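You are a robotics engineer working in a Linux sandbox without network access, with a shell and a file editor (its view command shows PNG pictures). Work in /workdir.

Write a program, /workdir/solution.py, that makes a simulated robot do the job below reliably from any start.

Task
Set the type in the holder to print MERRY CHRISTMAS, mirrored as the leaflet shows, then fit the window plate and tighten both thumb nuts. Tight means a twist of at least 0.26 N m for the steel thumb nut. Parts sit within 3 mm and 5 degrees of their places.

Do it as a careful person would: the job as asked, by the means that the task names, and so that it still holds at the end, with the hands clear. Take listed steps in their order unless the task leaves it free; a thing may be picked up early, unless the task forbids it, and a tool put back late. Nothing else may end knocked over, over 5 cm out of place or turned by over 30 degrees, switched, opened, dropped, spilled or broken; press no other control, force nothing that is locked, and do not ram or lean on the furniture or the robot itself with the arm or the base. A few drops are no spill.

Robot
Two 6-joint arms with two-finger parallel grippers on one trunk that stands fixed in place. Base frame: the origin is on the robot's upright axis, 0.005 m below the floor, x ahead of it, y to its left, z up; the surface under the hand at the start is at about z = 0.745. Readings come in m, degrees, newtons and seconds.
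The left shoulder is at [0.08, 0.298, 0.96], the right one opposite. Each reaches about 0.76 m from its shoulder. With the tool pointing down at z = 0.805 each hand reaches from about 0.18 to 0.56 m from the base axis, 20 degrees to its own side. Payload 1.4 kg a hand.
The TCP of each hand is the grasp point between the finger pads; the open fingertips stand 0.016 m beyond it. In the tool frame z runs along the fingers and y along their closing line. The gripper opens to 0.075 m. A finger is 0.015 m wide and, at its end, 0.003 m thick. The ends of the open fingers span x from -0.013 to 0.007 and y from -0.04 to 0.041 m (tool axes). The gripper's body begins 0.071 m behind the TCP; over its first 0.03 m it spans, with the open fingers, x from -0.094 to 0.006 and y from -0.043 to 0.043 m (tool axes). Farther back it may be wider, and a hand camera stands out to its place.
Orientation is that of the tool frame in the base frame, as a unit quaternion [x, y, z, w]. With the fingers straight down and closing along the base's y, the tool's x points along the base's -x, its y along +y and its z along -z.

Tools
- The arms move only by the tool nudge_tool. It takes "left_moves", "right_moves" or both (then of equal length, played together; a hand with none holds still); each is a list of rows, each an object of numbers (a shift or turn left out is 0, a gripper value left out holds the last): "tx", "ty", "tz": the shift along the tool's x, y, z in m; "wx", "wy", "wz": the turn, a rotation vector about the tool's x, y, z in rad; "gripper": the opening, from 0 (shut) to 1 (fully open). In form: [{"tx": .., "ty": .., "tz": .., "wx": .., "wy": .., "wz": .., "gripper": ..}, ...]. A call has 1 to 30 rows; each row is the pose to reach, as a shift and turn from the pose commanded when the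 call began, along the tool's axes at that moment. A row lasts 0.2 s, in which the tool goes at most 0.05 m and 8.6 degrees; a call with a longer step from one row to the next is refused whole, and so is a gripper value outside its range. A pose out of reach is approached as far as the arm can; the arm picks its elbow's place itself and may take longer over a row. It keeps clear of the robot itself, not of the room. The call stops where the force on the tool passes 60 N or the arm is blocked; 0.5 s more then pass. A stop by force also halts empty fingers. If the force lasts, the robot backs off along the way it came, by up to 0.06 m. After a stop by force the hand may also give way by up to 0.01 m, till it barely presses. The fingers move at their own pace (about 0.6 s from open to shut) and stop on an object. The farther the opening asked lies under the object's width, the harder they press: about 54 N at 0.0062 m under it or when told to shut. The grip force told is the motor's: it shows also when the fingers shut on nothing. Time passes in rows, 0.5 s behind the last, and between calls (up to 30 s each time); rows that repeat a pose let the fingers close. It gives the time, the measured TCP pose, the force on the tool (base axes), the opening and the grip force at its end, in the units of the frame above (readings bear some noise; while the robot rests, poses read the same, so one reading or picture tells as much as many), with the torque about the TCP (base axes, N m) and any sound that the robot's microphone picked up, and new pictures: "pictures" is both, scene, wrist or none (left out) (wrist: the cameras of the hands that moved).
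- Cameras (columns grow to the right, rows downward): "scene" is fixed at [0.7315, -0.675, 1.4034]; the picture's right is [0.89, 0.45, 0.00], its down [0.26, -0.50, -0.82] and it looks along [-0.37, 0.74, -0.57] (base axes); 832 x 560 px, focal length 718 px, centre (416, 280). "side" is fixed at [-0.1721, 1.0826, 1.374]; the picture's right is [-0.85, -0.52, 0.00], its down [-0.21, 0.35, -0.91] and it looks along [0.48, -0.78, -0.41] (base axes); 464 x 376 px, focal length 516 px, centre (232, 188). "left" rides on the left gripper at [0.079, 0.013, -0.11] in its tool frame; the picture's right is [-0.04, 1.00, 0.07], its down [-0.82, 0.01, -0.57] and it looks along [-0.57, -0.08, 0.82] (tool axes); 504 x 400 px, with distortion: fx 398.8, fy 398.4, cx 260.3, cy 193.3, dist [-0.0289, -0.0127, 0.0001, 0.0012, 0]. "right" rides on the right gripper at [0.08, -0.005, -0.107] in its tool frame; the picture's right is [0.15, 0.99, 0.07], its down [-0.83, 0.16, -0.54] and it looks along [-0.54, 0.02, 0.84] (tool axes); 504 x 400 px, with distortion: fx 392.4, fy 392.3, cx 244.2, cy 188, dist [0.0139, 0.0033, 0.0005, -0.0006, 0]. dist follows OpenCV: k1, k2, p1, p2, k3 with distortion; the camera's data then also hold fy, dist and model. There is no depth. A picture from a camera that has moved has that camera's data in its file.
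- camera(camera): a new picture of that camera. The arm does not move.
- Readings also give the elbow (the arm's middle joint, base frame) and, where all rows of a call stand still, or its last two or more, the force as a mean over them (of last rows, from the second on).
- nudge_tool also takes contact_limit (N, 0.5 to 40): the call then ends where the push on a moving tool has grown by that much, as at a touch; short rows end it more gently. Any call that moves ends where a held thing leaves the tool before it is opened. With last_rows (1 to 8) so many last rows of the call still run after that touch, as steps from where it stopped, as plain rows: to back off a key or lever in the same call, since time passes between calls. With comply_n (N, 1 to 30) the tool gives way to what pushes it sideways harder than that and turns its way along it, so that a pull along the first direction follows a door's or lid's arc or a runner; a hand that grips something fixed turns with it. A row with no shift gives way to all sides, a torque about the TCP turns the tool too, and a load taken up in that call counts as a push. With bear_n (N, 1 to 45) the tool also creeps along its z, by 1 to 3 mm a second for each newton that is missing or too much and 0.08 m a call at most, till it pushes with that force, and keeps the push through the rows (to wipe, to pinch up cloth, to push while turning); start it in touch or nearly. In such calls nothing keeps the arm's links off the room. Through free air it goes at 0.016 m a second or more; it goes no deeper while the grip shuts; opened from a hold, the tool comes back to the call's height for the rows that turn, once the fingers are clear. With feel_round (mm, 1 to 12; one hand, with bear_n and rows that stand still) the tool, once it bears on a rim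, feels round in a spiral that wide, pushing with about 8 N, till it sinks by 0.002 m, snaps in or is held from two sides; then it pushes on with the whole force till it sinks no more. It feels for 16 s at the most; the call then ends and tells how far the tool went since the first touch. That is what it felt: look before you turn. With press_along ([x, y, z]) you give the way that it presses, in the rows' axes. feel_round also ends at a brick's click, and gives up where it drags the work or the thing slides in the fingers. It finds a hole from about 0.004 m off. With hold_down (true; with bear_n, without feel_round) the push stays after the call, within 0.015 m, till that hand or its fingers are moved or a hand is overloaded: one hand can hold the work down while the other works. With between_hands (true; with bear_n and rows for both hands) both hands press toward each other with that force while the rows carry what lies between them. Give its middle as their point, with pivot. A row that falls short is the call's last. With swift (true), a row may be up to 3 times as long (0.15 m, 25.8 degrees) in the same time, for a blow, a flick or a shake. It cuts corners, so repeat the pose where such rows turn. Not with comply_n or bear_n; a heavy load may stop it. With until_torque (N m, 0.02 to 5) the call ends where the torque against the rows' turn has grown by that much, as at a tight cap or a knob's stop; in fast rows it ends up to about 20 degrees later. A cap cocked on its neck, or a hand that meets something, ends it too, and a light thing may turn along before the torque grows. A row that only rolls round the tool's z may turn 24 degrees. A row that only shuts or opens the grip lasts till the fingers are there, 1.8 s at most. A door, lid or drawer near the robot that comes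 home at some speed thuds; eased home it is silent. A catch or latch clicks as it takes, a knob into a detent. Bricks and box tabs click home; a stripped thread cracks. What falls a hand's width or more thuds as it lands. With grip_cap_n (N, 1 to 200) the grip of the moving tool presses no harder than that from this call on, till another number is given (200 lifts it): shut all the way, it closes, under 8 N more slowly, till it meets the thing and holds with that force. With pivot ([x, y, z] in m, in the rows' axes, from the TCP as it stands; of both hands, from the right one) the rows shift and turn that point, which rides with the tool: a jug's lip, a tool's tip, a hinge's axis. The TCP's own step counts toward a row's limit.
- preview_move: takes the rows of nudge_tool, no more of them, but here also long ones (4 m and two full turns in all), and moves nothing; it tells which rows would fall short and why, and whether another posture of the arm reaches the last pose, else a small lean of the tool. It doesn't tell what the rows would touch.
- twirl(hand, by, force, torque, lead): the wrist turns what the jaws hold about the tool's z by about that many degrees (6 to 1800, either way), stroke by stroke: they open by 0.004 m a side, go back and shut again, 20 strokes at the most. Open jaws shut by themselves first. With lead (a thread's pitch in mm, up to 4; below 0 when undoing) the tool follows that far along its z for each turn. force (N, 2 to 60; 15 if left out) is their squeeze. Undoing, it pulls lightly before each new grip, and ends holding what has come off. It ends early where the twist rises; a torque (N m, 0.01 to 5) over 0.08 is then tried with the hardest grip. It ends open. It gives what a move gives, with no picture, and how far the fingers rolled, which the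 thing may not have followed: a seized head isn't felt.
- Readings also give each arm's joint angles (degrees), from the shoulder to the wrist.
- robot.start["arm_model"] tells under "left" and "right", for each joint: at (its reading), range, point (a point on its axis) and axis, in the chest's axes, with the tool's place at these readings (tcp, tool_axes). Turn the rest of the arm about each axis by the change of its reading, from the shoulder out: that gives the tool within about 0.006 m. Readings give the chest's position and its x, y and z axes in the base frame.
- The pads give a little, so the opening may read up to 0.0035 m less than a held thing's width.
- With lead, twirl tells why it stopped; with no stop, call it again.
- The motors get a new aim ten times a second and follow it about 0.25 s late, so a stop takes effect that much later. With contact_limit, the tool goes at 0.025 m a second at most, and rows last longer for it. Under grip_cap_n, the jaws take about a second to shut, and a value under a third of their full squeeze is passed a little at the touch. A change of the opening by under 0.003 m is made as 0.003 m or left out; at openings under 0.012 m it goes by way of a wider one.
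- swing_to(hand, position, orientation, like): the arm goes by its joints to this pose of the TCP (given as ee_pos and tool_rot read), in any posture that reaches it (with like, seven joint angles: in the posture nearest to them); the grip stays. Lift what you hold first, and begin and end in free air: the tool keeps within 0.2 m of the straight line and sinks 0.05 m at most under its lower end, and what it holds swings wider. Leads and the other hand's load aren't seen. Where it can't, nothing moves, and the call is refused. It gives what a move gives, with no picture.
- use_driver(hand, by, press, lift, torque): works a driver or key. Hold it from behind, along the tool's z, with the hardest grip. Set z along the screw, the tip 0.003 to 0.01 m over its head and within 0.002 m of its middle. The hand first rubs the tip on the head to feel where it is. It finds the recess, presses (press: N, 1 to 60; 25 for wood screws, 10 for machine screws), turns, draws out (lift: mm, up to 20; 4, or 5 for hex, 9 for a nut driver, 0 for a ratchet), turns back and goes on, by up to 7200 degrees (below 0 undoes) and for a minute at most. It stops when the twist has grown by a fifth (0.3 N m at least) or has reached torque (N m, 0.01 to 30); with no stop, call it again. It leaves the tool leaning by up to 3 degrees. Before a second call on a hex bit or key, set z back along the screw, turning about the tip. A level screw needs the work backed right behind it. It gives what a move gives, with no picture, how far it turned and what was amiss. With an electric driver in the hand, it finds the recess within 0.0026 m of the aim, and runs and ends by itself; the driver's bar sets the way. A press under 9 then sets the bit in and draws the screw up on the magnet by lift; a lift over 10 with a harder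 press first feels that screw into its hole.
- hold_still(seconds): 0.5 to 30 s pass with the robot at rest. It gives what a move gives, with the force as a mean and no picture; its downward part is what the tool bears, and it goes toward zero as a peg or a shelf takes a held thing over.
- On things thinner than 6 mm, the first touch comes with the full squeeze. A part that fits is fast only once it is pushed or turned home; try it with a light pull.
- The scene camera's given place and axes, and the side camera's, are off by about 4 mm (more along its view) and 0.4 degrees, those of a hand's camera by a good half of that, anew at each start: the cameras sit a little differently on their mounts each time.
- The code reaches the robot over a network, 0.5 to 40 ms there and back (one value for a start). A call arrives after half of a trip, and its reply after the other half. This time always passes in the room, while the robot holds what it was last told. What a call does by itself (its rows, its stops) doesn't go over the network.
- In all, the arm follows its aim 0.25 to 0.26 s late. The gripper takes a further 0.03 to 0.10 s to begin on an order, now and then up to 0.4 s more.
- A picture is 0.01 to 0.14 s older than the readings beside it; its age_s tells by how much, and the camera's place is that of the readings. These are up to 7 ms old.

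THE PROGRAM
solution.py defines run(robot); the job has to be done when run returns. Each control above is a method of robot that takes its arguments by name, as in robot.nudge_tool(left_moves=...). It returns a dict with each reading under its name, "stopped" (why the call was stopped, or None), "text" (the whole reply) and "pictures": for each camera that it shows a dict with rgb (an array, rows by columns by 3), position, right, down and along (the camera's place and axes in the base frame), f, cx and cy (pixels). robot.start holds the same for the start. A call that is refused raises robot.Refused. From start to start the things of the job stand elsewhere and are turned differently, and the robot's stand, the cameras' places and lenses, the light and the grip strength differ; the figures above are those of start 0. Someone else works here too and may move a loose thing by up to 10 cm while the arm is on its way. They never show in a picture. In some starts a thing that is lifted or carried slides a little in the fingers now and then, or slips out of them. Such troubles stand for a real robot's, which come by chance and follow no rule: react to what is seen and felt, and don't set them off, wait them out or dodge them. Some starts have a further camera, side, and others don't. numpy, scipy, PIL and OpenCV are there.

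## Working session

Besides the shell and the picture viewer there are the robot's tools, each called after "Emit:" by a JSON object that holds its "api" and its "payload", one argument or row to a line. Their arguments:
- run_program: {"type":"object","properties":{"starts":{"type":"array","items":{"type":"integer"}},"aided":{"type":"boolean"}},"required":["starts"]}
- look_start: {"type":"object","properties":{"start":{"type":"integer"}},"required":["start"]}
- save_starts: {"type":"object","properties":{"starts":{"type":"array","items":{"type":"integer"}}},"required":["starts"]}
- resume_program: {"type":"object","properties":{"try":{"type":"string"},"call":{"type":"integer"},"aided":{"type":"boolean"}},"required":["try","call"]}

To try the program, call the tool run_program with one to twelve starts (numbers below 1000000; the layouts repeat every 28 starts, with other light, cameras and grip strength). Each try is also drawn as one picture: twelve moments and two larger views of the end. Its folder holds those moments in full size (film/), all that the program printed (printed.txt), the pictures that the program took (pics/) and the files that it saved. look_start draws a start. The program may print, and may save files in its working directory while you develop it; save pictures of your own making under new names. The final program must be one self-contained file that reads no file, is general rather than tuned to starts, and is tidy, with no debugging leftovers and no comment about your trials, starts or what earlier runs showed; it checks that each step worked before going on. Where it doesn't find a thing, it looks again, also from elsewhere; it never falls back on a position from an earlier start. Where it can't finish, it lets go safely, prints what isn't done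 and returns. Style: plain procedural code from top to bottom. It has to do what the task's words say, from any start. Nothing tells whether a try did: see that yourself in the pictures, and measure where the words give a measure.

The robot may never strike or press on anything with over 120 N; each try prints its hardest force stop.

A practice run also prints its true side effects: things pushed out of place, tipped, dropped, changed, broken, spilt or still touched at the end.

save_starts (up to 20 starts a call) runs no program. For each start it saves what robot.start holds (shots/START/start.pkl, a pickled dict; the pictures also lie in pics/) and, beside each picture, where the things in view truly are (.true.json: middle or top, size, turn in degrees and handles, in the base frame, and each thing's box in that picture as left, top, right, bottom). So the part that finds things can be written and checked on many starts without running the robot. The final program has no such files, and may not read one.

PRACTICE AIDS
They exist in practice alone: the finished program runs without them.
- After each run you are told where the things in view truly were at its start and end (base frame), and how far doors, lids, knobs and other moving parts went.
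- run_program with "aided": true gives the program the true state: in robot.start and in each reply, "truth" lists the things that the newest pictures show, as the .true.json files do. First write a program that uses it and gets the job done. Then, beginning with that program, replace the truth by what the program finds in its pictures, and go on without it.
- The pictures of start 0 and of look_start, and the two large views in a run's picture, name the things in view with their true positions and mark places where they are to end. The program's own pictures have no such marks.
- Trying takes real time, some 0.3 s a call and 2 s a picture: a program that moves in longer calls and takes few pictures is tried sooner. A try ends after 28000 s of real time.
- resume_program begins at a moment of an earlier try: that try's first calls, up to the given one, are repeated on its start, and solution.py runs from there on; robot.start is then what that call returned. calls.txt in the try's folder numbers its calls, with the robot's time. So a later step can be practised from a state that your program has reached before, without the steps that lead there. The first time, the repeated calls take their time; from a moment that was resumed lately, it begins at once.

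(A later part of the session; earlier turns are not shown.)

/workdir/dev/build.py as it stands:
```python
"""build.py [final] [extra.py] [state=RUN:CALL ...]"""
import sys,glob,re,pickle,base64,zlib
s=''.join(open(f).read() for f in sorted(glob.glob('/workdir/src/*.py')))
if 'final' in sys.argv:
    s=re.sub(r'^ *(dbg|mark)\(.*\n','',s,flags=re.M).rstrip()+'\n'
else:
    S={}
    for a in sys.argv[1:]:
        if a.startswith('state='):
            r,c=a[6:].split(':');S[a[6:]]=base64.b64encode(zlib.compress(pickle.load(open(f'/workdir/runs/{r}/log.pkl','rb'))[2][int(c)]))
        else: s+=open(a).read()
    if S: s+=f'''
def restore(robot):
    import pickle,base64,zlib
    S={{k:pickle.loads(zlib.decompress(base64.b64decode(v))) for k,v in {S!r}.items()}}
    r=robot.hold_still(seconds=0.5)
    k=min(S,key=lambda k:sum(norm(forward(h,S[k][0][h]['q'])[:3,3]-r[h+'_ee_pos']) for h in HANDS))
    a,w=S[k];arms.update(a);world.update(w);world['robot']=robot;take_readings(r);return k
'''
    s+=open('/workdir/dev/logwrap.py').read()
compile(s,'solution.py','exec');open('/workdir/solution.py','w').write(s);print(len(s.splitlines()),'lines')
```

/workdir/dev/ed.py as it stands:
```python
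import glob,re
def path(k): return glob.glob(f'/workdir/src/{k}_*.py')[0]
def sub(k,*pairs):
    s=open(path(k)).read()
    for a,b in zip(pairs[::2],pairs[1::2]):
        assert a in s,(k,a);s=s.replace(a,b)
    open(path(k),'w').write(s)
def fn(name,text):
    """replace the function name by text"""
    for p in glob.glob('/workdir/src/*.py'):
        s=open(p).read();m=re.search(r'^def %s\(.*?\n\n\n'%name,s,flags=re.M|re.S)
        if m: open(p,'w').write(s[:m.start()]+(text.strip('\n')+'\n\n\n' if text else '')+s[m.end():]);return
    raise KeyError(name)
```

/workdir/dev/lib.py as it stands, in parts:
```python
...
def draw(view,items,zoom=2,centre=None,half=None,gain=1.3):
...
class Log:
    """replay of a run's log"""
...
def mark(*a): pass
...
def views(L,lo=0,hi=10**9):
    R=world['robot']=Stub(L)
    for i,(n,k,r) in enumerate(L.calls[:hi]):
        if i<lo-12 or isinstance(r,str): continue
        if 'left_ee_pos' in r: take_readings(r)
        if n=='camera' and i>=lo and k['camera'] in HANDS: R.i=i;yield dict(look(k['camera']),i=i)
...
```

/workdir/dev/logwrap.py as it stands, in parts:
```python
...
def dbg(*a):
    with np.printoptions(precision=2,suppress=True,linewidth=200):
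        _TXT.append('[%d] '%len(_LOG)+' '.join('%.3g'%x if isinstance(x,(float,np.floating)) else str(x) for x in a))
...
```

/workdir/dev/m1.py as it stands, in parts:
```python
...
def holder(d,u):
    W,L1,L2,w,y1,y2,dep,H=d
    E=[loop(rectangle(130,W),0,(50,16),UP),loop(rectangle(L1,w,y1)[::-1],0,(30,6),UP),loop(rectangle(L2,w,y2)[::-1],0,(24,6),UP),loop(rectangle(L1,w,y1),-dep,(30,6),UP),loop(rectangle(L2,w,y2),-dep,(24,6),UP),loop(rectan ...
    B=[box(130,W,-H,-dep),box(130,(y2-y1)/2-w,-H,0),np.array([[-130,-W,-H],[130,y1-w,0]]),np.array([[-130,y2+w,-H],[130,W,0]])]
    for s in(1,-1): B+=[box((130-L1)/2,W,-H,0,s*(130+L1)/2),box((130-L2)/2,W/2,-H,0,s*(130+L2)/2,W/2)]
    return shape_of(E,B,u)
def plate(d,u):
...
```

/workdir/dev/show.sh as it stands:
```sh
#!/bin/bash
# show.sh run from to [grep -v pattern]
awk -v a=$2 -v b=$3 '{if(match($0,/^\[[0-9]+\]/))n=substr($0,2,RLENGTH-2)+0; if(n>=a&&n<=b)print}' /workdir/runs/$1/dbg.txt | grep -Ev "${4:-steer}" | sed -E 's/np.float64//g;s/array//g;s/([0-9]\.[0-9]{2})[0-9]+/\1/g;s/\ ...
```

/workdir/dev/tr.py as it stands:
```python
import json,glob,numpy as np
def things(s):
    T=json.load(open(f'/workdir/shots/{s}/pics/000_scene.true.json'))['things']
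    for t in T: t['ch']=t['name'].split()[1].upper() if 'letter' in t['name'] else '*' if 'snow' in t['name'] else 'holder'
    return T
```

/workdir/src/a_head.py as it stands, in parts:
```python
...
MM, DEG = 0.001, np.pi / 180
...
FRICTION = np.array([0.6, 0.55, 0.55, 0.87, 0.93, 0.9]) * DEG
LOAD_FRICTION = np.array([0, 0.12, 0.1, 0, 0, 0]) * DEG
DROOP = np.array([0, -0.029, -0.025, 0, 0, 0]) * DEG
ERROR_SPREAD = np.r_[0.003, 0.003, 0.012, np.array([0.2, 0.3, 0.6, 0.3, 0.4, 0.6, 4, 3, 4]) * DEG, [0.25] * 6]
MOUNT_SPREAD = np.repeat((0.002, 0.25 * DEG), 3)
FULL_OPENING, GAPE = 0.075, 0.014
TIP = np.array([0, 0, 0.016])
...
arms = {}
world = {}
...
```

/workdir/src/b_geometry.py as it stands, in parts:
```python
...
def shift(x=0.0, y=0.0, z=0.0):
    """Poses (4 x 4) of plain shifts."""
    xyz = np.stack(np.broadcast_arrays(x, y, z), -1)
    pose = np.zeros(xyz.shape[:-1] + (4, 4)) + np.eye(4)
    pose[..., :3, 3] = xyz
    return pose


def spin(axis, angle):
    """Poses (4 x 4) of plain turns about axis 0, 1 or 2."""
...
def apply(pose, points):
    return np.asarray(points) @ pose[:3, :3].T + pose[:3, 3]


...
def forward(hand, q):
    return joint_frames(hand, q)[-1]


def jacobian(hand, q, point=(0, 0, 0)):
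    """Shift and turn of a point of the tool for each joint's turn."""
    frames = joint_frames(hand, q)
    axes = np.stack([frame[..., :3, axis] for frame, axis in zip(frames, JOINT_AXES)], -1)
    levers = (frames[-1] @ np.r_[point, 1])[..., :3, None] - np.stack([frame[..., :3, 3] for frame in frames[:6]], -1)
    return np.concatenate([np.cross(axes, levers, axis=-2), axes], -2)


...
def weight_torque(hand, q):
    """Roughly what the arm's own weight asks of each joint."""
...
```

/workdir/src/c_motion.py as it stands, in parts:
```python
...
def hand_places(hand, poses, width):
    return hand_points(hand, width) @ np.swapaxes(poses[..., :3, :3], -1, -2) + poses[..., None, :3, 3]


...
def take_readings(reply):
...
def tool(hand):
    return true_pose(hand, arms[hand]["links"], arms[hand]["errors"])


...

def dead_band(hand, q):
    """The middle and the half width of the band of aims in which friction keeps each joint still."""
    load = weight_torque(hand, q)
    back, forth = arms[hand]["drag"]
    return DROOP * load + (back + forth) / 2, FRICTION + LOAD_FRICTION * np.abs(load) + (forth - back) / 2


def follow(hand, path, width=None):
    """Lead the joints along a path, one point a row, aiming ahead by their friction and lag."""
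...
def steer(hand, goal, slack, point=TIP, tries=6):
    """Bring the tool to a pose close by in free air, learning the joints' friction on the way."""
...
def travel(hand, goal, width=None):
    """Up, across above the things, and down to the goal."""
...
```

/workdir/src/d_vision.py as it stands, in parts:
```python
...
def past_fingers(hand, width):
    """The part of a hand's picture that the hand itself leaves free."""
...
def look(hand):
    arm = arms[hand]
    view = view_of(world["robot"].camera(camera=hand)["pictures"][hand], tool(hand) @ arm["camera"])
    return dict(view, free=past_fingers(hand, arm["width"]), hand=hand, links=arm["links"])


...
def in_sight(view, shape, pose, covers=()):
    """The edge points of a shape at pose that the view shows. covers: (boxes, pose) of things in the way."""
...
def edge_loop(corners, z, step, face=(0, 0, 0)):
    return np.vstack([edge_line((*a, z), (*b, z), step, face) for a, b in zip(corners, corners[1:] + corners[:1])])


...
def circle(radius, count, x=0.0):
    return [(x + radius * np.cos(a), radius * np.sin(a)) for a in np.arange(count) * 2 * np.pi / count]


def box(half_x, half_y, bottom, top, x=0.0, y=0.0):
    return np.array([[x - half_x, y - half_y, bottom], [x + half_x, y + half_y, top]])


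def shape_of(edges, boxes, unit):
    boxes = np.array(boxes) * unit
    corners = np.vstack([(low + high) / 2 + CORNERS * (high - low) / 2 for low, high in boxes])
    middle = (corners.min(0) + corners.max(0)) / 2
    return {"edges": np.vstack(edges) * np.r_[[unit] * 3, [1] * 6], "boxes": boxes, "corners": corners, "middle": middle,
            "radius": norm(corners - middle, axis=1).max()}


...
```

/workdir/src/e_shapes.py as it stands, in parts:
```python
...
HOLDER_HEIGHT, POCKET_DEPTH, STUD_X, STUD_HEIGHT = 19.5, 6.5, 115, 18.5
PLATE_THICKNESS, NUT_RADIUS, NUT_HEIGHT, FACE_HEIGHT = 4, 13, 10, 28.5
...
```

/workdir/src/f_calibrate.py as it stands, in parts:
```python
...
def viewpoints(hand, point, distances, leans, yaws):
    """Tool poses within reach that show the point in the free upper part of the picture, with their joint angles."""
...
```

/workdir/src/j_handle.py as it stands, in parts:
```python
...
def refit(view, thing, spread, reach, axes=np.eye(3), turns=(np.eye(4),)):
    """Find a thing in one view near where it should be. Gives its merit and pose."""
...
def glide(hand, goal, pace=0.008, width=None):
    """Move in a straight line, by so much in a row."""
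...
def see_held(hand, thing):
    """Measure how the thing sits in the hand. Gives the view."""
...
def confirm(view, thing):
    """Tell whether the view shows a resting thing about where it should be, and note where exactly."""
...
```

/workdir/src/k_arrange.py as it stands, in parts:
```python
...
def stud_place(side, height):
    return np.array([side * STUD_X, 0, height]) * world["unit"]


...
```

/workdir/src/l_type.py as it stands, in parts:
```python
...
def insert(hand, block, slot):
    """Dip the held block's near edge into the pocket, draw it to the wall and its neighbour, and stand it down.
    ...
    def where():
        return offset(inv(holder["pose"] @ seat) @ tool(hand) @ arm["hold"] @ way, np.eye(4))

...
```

View /tmp/m.jpg

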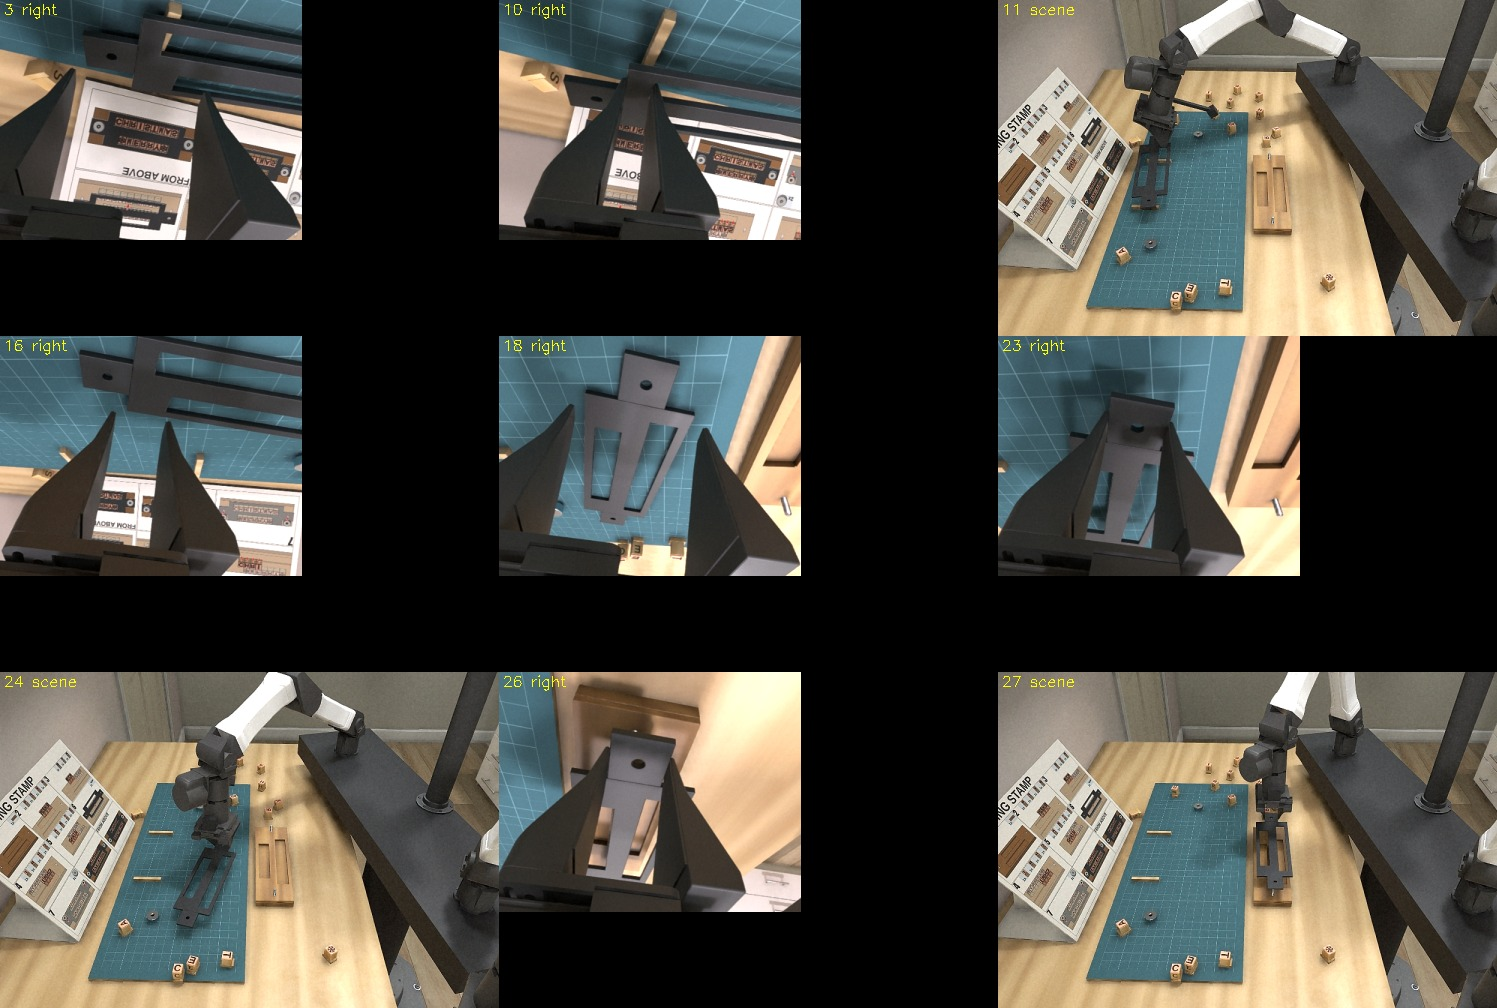

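```bash
cd /workdir
cat > /tmp/a.py <<'EOF'
import sys;sys.path.insert(0,'/workdir/dev')
from ed import *
sub('a','ERROR_SPREAD =','STIFFNESS = np.array([70, 60, 70, 5, 5, 5])\nERROR_SPREAD =')
fn('dead_band','''
def dead_band(hand, q):
    """The middle and the half width of the band of aims in which friction keeps each joint still."""
    arm, load = arms[hand], weight_torque(hand, q)
    (back, forth), (weight, centre) = arm["drag"], arm.get("load", (0, TIP))
    middle = DROOP * load + weight * jacobian(hand, q, centre)[..., 2, :] / STIFFNESS
    return middle + (back + forth) / 2, FRICTION + LOAD_FRICTION * np.abs(load) + (forth - back) / 2
''')
EOF
python /tmp/a.py; cat > dev/e8.py <<'EOF'
U6=np.repeat((MM,DEG),3)
def run(robot):
    restore(robot);holder,plate=world['holder'],world['plate'];hand='right';arm=arms[hand];other='left';unit=world['unit']
    arm['load']=(1.3,arm['hold'][:3,3])
    near=apply(arm['hold'],stud_place(1,0))
    def at(x,y,z,tilt=0): return holder['pose']@shift(x*MM,y*MM,z*MM)@shift(*stud_place(1,STUD_HEIGHT))@spin(1,tilt*DEG)@shift(*-stud_place(1,0))@inv(arm['hold'])
    def ends(rel): return np.concatenate([(apply(rel,stud_place(s,0))-stud_place(s,STUD_HEIGHT))/MM for s in (1,-1)])
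    own=lambda:ends(inv(holder['pose'])@tool(hand)@arm['hold'])
    steer(hand,at(0,0,10),(0.0005,0.001,0.4*DEG,0.15*DEG),near,6)
    aim=apply(holder['pose'],(-0.04,0,0))
    poses,_=viewpoints(other,aim,(0.24,0.28),np.arange(-10,41,10)*DEG,np.arange(-150,151,15)*DEG)
    mine=hand_places(hand,tool(hand),0.04)[::5]
    gap=np.array([norm(p[::5,None]-mine,axis=2).min() for p in hand_places(other,poses,FULL_OPENING)])
    line=(poses@arms[other]['camera'])[:,:3,3]-aim
    free=past_fingers(other,FULL_OPENING)
    seen=np.array([len(in_sight(dict(arms[other]['optics'],free=free,pose=p@arms[other]['camera']),plate['shape'],holder['pose'])) for p in poses])/len(plate['shape']['edges'])
    k=np.where(gap>0.12,line[:,2]/norm(line,axis=1)+seen,-1).argmax();dbg('view',gap[k],line[k],seen[k])
    travel(other,poses[k],FULL_OPENING)
    def watch():
        v=look(other);P=tool(hand)@arm['hold'];plate['pose']=P
        m1,H=refit(v,holder,(0.005,0.005,0.003,0.01,0.01,0.05),0.008)
        m2,P=refit(v,plate,(0.005,0.005,0.003,0.01,0.01,0.05),0.008)
        return round(m1,2),round(m2,2),ends(inv(H)@P)
    confirm(see_held(hand,plate),holder);dbg('own',own(),'other',*watch())
    for k,(x,y) in enumerate([(0,0),(0,0),(0.8,0),(-0.8,0),(0,0.8),(0,-0.8),(1.6,0),(-1.6,0),(0,1.6),(0,-1.6),(2.4,0),(-2.4,0),(0,2.4),(0,-2.4)]):
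        glide(hand,shift(0,0,(2.5-own()[2])*MM)@tool(hand),0.003)
        if k<2: confirm(see_held(hand,plate),holder)
        steer(hand,at(x,y,1.5,1),(0.0003,0.001,0.5*DEG,0.2*DEG),near,5)
        dbg('above',own(),'other',*watch())
        glide(hand,at(x,y,-3,1),0.002)
        dbg('DOWN ',own(),'other',*watch())
    mark('end')
EOF
python dev/build.py dev/e8.py state=019_start4:28
```

```text
1831 lines
```

Emit:
{"api": "resume_program", "payload": {
  "try": "019_start4",
  "call": 299,
  "aided": true
}}

```text
start 4: the program ran to its end; ended at 642 s after 115 calls; force stops 0; side effects: ty plate is still touched; picture: runs/020_start4/film.png
truly, at the start (base frame, m): wooden type holder middle [0.514, -0.075, 0.758], turned -108.0 degrees; snowflake type block middle [0.306, -0.024, 0.746], turned 153.0 degrees; letter m type block middle [0.565, -0.352, 0.753], turned 157.0 degrees; letter e type block middle [0.588, 0.253, 0.753], turned 151.0 degrees; letter r type block middle [0.356, 0.118, 0.746], turned 154.0 degrees; letter r type block middle [0.322, -0.193, 0.746], turned 81.0 degrees; letter y type block middle [0.282, -0.231, 0.746], turned -74.0 degrees; snowflake type block middle [0.453, 0.037, 0.753], turned 69.0 degrees; letter c type block middle [0.616, 0.264, 0.753], turned -16.0 degrees; letter h type block middle [0.396, -0.142, 0.753], turned 120.0 degrees; letter r type block middle [0.444, -0.035, 0.753], turned 97.0 degrees; letter i type block middle [0.421, -0.088, 0.753], turned 7.0 degrees; letter s type block middle [0.407, -0.27, 0.753], turned 110.0 degrees; letter t type block middle [0.522, 0.256, 0.753], turned 72.0 degrees; letter m type block middle [0.386, -0.039, 0.746], turned 89.0 degrees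; letter a type block middle [0.714, 0.136, 0.753], turned -60.0 degrees
truly, at the end (base frame, m): wooden type holder middle [0.362, 0.0, 0.75], turned -103.0 degrees; snowflake type block middle [0.343, -0.501, 0.746], turned 121.0 degrees; letter m type block middle [0.565, -0.352, 0.753], turned 157.0 degrees; letter e type block middle [0.588, 0.253, 0.753], turned 151.0 degrees; letter r type block middle [0.442, -0.36, 0.753], turned 141.0 degrees; letter r type block middle [0.322, -0.193, 0.746], turned 81.0 degrees; letter y type block middle [0.282, -0.231, 0.746], turned -74.0 degrees; snowflake type block middle [0.321, 0.282, 0.746], turned 20.0 degrees; letter c type block middle [0.616, 0.264, 0.753], turned -16.0 degrees; letter h type block middle [0.305, -0.34, 0.746], turned 141.0 degrees; letter r type block middle [0.383, -0.421, 0.746], turned 141.0 degrees; letter i type block middle [0.444, -0.48, 0.746], turned -20.0 degrees; letter s type block middle [0.407, -0.27, 0.753], turned 110.0 degrees; letter t type block middle [0.522, 0.256, 0.753], turned 72.0 degrees; letter m type block middle [0.282, -0.441, 0.746], turned 121.0 degrees; letter a type block middle [0.714, 0.136, 0.753], turned -60.0 degrees
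real 109 cpu 3
```

```bash
cd /workdir; tail -2 runs/019_start4/calls.txt; dev/show.sh 020_start4 0 270 'steer'; grep -c steer runs/020_start4/dbg.txt
```

```text
298 526.2 s camera
299 526.4 s camera
[7] view 0.12 [-0.11 0.01 0.21] 0.45
[9] held 0.48 [0.21 -0.05 -0.01 -0.1 0.15 0.01]
[9] confirm holder 0.48 [-1.45 1.19 0.19 0.01 0.21 0.2]
[10] own [-0.55 1.86 9.55 -0.55 2.6 11.43] other 0.6 0.67 [4.85 2.68 12.09 4.86 3.88 12.43]
[12] held 0.51 [0.69 -0.04 -0.55 -0.13 0.2 -0.08]
[12] confirm holder 0.47 [0.34 -0.08 0.06 -0.15 -0.17 0.13]
[18] above [-0.61 0.84 0.74 -0.59 0.77 3.6] other 0.65 0.67 [4.04 1.71 3.15 4.05 1.44 4.6]
[20] DOWN [-2.85 0.34 -2.74 -2.75 -0.11 4.] other 0.63 0.66 [1.45 0.07 -0.45 1.5 0.33 4.79]
[22] held 0.50 [0.06 -0.03 0.25 -0.01 0.19 0.06]
[22] confirm holder 0.50 [-0.03 -0.32 -0.49 0.03 0.1 -0.06]
[27] above [-0.16 -0.04 1.43 -0.14 -0.57 4.54] other 0.62 0.67 [4.48 -0.27 3.23 4.48 0.16 4.65]
[29] DOWN [-1.96 1.16 -2.68 -1.88 1.74 3.49] other 0.65 0.67 [2.43 0.34 -0.6 2.48 2.33 4.22]
[32] above [1.02 -0.04 1.38 1.04 0.06 4.42] other 0.62 0.67 [5.24 -0.59 3.51 5.25 0.77 4.47]
[34] DOWN [-1.62 -0.27 -3.53 -1.54 -0.54 2.64] other 0.61 0.66 [2.16 -1.33 -0.65 2.19 -0.19 3.07]
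[41] above [-2.13 0.97 2.19 -2.02 1.06 9.15] other 0.61 0.68 [2.52 1.08 3.82 2.6 1.74 10.02]
[43] DOWN [-0.83 0.13 -4.24 -0.79 0.24 -0.11] other 0.6 0.68 [2.22 -1.81 -0.42 2.22 0.28 -0.21]
[48] above [0.06 0.71 1.22 0.07 0.66 4.] other 0.64 0.67 [3.59 -0.15 3.61 3.59 0.62 4.09]
[50] DOWN [-0.82 -0.4 -4.47 -0.78 -0.7 0.09] other 0.57 0.67 [2.68 -1.73 -1.19 2.69 -0.96 0.5]
[56] above [-0.2 -0.87 1.85 -0.17 -0.82 5.73] other 0.63 0.68 [3.39 -1.32 3.54 3.4 -0.63 5.46]
[58] DOWN [-0.55 -0.5 -4.56 -0.5 -0.47 0.18] other 0.57 0.67 [2.64 -1.81 -1.13 2.65 -0.44 0.14]
[62] above [1.52 -0.28 1.04 1.54 -0.32 4.3] other 0.62 0.66 [3.96 -0.66 3.15 3.96 -0.14 4.17]
[64] DOWN [-0.03 -0.41 -3.69 0.01 -0.96 0.71] other 0.55 0.68 [2.21 -1.51 -0.77 2.21 -0.93 -0.23]
[67] above [-1.61 -0.26 0.58 -1.54 -0.71 6.02] other 0.62 0.67 [1.32 -0.83 2.14 1.34 -0.7 5.24]
[69] DOWN [-1.57 -0.28 -3.84 -1.53 -0.28 0.12] other 0.58 0.68 [0.75 -1.23 -0.69 0.75 -0.13 -0.55]
[75] above [-0.25 1.57 1.55 -0.22 1.36 5.48] other 0.65 0.67 [2.65 1.4 3.65 2.66 1.59 5.17]
[77] DOWN [0.09 0.89 -3.95 0.12 1. -0.56] other 0.62 0.68 [2.21 -0.19 -1.41 2.21 1.38 -2.22]
[83] above [-0.2 -1.67 1.59 -0.17 -1.17 5.48] other 0.6 0.66 [1.89 -1.96 3.41 1.89 -1.64 4.44]
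[85] DOWN [-0.74 -1.12 -4.58 -0.7 -0.63 -0.12] other 0.55 0.67 [1.87 -1.71 -0.78 1.87 -0.94 -0.77]
[91] above [2.15 -0.03 1.36 2.17 -0. 4.39] other 0.62 0.66 [5.17 0.95 3.54 5.17 2.49 2.82]
[93] DOWN [2.11 -0.37 -0.49 2.13 -0.58 2.95] other 0.6 0.67 [3.65 -1. 1.96 3.65 -1.72 1.47]
[100] above [-2.59 -0.18 1.23 -2.53 -0.29 6.4] other 0.64 0.66 [1.01 0.77 2.65 1.03 0.87 5.03]
[102] DOWN [-2.59 -0.14 -3.92 -2.55 -0.21 -0.11] other 0.62 0.68 [0.44 0.22 -1.23 0.44 1.29 -2.04]
[107] above [0.03 2.11 1.93 0.06 1.52 5.85] other 0.66 0.68 [2.74 2.23 3.34 2.74 1.29 3.95]
[109] DOWN [0.01 2.59 -0.39 0.04 2.36 3.44] other 0.67 0.66 [2.96 2.66 0.57 2.96 1.88 1.49]
[113] above [0.07 -2.63 2.15 0.1 -2.17 5.65] other 0.54 0.67 [2.02 -3.29 5.33 2.02 -3.6 3.75]
[115] DOWN [0.57 -3.06 -0.5 0.6 -2.6 3.1] other 0.57 0.67 [3.95 -1.95 2.02 3.96 -0.86 0.39]
[115] MARK end
68
```

```bash
cd /workdir
cat > dev/h3.py <<'EOF'
from lib import *
for run in ('016_start4','016_start7','016_start21'):
    L=Log(run);L.restore(max(L.state));rows=[]
    for i,(n,k,r) in enumerate(L.calls):
        if isinstance(r,str) or n!='nudge_tool':continue
        take_readings(r);h='left' if 'left_moves' in k else 'right';P=forward(h,arms[h]['q'])
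        pts=apply(P,[[-0.044, 0, -0.24], [-0.044, 0, -0.1], arms[h]["camera"][:3, 3],[-0.044, 0.07, -0.1],[-0.044, -0.07, -0.1]])
        bad=[v for a,v in r.items() if 'out of reach' in a]
        rows.append((i,h,bool(bad),pts))
        if bad: print(run,i,h,pts[:,0]/MM,pts[2]/MM,bad[0][:60])
    for j in range(3):
        i,h,b,p=min((r for r in rows if not r[2]),key=lambda r:r[3][j,0]);print('  min ok',j,i,h,p[j]/MM)
EOF
cd dev; python h3.py; grep -h "standing" ../runs/016*/dbg.txt | grep -v None | sed -E 's/np.float64//g' | awk '{print $3,$4,$5}' | sort -n | head -12 | tr '\n' ';'
```

```text
016_start4 60 right [153.64 187.93 194.54 255.25 120.6 ] [ 194.54 -186.7  1010.46] row 5 (row 5: the arm would meet the robot's body; short by 
016_start4 595 right [262.17 304.04 179.06 305.83 302.26] [ 179.06 -209.96  858.53] row 2 (row 2: the arm would meet the robot's body; short by 
016_start4 597 right [264.12 307.13 182.42 309.21 305.05] [ 182.42 -208.24  852.07] row 3 (row 3: the arm would meet the robot's body; short by 
016_start4 599 right [264.56 307.77 183.11 309.76 305.77] [ 183.11 -208.78  851.36] row 2 (row 2: the arm would meet the robot's body; short by 
016_start4 614 right [263.29 305.32 180.4  306.81 303.82] [ 180.4  -209.17  856.7 ] row 2 (row 2: the arm would meet the robot's body; short by 
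016_start4 616 right [269.41 307.62 181.79 309.28 305.95] [ 181.79 -208.22  846.74] row 5 (row 5: the arm would meet the robot's body; short by 
  min ok 0 58 right [ 192.68 -390.95 1147.46]
  min ok 1 58 right [ 211.43 -401.67 1009.14]
  min ok 2 97 left [  99.37  -37.8  1051.83]
016_start7 64 right [151.58 195.32  98.49 241.65 149.  ] [  98.49 -207.44  998.48] row 10 (row 10: the arm would meet the robot's body; short b
016_start7 84 left [158.7  198.94  81.49 179.08 218.79] [ 81.49 245.33 983.61] row 7 (row 7: the arm would meet the robot's body; short by 
  min ok 0 82 left [ 125.84  245.08 1140.16]
  min ok 1 82 left [ 173.01  222.49 1010.29]
  min ok 2 82 left [ 77.65 145.46 995.43]
  min ok 0 199 right [222.76 -56.38 961.57]
  min ok 1 79 left [ 231.24  490.51 1035.43]
  min ok 2 79 left [ 104.89  507.34 1043.82]
0.904 ('I', (0.14));0.935 ('I', (0.19));0.952 ('T', (0.16));0.952 ('T', (0.16));0.968 ('I', (0.14));0.974 ('I', (0.19));0.99 ('I', (0.23));0.991 ('T', (0.21));0.991 ('T', (0.21));1.02 ('T', (0.22));1.02 ('T', (0.27));1.03 ('I', (0.15));
```

```bash
cd /workdir && grep -h "standing" runs/01[456]*/dbg.txt | grep -v None | sed -E "s/np.float64//g;s/[(),']//g" | awk '$3>1.1{print $3,$4,$5}' | sort -n | uniq | head -40 | tr '\n' ';'; echo; grep -h "confirm block" runs/016*/dbg.txt | awk '{print $4}' | sort -n | head -30 | tr '\n' ' '; echo;  grep -h " held" runs/016*/dbg.txt | awk '{print $3}' | sort -n | head -30 | tr '\n' ' '; echo; grep -h gripped runs/016*/dbg.txt | awk '{printf "%.1f\n", $3-$4}' | sort -n | uniq -c | tr -s ' \n' ' '
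```

```text
1.13 T 0.31;1.15 T 0.34;1.34 T 0.48;1.35 T 0.47;1.36 R 0.46;1.38 R 0.47;1.39 * 0.4;1.43 * 0.42;1.45 S 0.56;1.46 M 0.52;1.46 M 0.53;1.47 * 0.42;1.47 * 0.43;1.47 A 0.6;1.47 S 0.59;1.48 S 0.63;1.5 * 0.49;1.5 M 0.63;1.51 M 0.6;1.51 R 0.55;1.51 S 0.67;1.51 Y 0.63;1.52 A 0.6;1.52 M 0.57;1.52 S 0.63;1.52 Y 0.63;1.53 E 0.67;1.53 M 0.6;1.53 R 0.61;1.54 * 0.54;1.54 A 0.61;1.54 C 0.62;1.55 C 0.64;1.55 M 0.63;1.55 M 0.66;1.55 R 0.59;1.55 R 0.61;1.55 S 0.57;1.55 S 0.6;1.56 R 0.63;
0.371 0.396 0.429 0.448 0.491 0.493 0.495 0.506 0.51 0.513 0.522 0.526 0.527 0.533 0.542 0.545 0.547 0.547 0.547 0.549 0.551 0.554 0.556 0.564 0.564 0.564 0.567 0.573 0.573 0.575 
0.219 0.323 0.367 0.41 0.412 0.423 0.44 0.45 0.452 0.457 0.471 0.471 0.472 0.474 0.474 0.479 0.481 0.481 0.484 0.486 0.495 0.498 0.503 0.503 0.504 0.505 0.509 0.517 0.52 0.524 
 1 -19.0 2 -7.3 1 -6.9 2 -6.7 1 -6.6 1 -3.2 16 -0.8 16 -0.7 27 -0.6 7 -0.5 1 -0.4 6 -0.3 1 5.5 1 9.5 
```

```bash
cd /workdir/dev && cat > h4.py <<'EOF'
from lib import *
L=Log('018_start4');ims=[]
for c,i in ((min(L.state),8),(min(L.state),12),(88,85),(48,44)):
    L.restore(c);v=[v for v in views(L,0,i+1)][-1];nut=world['exp'][1];u=world['unit']
    if i<15: nut['pose']=tool('right')@arms['right']['hold']
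    print(v['i'])
    for R in (12.5,13,13.5):
      for r in (3,3.5,4):
        sh=shape_of([edge_loop(circle(R, 40), NUT_HEIGHT, 9), edge_loop(circle(r, 14)[::-1], NUT_HEIGHT, 9)],[box(8,8,0,10)],u)
        m,p=refit(v,dict(nut,shape=sh) if not world['things'].clear() else 0,(0.003,0.003,0.003,0.02,0.02,0.02),0.005)
        print('  ',R,r,round(m,2),(p-nut['pose'])[:3,3]/MM,end='')
        if (R,r)==(13,3.5):
            sh2=shape_of([edge_loop(circle(R, 40), z, 9) for z in (0,10)]+[edge_loop(circle(r, 14)[::-1], NUT_HEIGHT, 9)],[box(9,9,0,10)],u)
            ims.append(draw(v,[(sh2,p)],3,apply(p,(0,0,0.006)),55))
      print()
cv2.imwrite('/tmp/m.jpg',np.hstack(ims))
EOF
python h4.py
```

```text
8
   12.5 3 0.61 [-1.58 -0.18  2.22]   12.5 3.5 0.55 [-1.98 -0.02  2.78]   12.5 4 0.68 [-1.94 -0.13  2.76]
   13 3 0.6 [ 0.72 -0.   -0.89]   13 3.5 0.67 [-2.39  0.01  2.45]   13 4 0.6 [ 0.06  0.25 -0.03]
   13.5 3 0.62 [-0.51 -0.09  0.01]   13.5 3.5 0.66 [-0.2   0.14 -0.54]   13.5 4 0.66 [-0.16  0.18 -0.59]
12
   12.5 3 0.6 [-1.76 -1.57  3.  ]   12.5 3.5 0.57 [-1.64 -1.39  2.8 ]   12.5 4 0.58 [-1.85 -1.67  3.2 ]
   13 3 0.59 [ 0.15  0.07 -0.17]   13 3.5 0.57 [ 0.27  0.29 -0.42]   13 4 0.56 [ 0.12  0.03 -0.07]
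   13.5 3 0.58 [ 1.73  1.49 -2.9 ]   13.5 3.5 0.57 [ 1.82  1.64 -3.11]   13.5 4 0.56 [ 1.64  1.59 -2.86]
85
   12.5 3 0.68 [ 0.28  1.75 -1.62]   12.5 3.5 0.63 [ 0.23  1.8  -1.67]   12.5 4 0.67 [ 0.38  1.55 -1.2 ]
   13 3 0.64 [-0.33  1.75 -2.49]   13 3.5 0.67 [-1.69  3.8  -5.61]   13 4 0.58 [-0.08  1.77 -2.5 ]
   13.5 3 0.54 [-1.15  2.09 -3.83]   13.5 3.5 0.63 [-1.74  3.93 -6.42]   13.5 4 0.54 [-0.8   2.11 -3.9 ]
44
   12.5 3 0.71 [ 0.56  1.26 -0.71]   12.5 3.5 0.68 [ 0.55  1.4  -0.83]   12.5 4 0.7 [ 0.66  1.14 -0.44]
   13 3 0.72 [-1.35  3.19 -4.55]   13 3.5 0.71 [-0.77  2.73 -3.73]   13 4 0.7 [-1.31  3.16 -4.42]
   13.5 3 0.63 [-1.74  3.52 -5.78]   13.5 3.5 0.52 [-0.39  1.68 -3.06]   13.5 4 0.59 [-1.48  3.29 -5.57]
```

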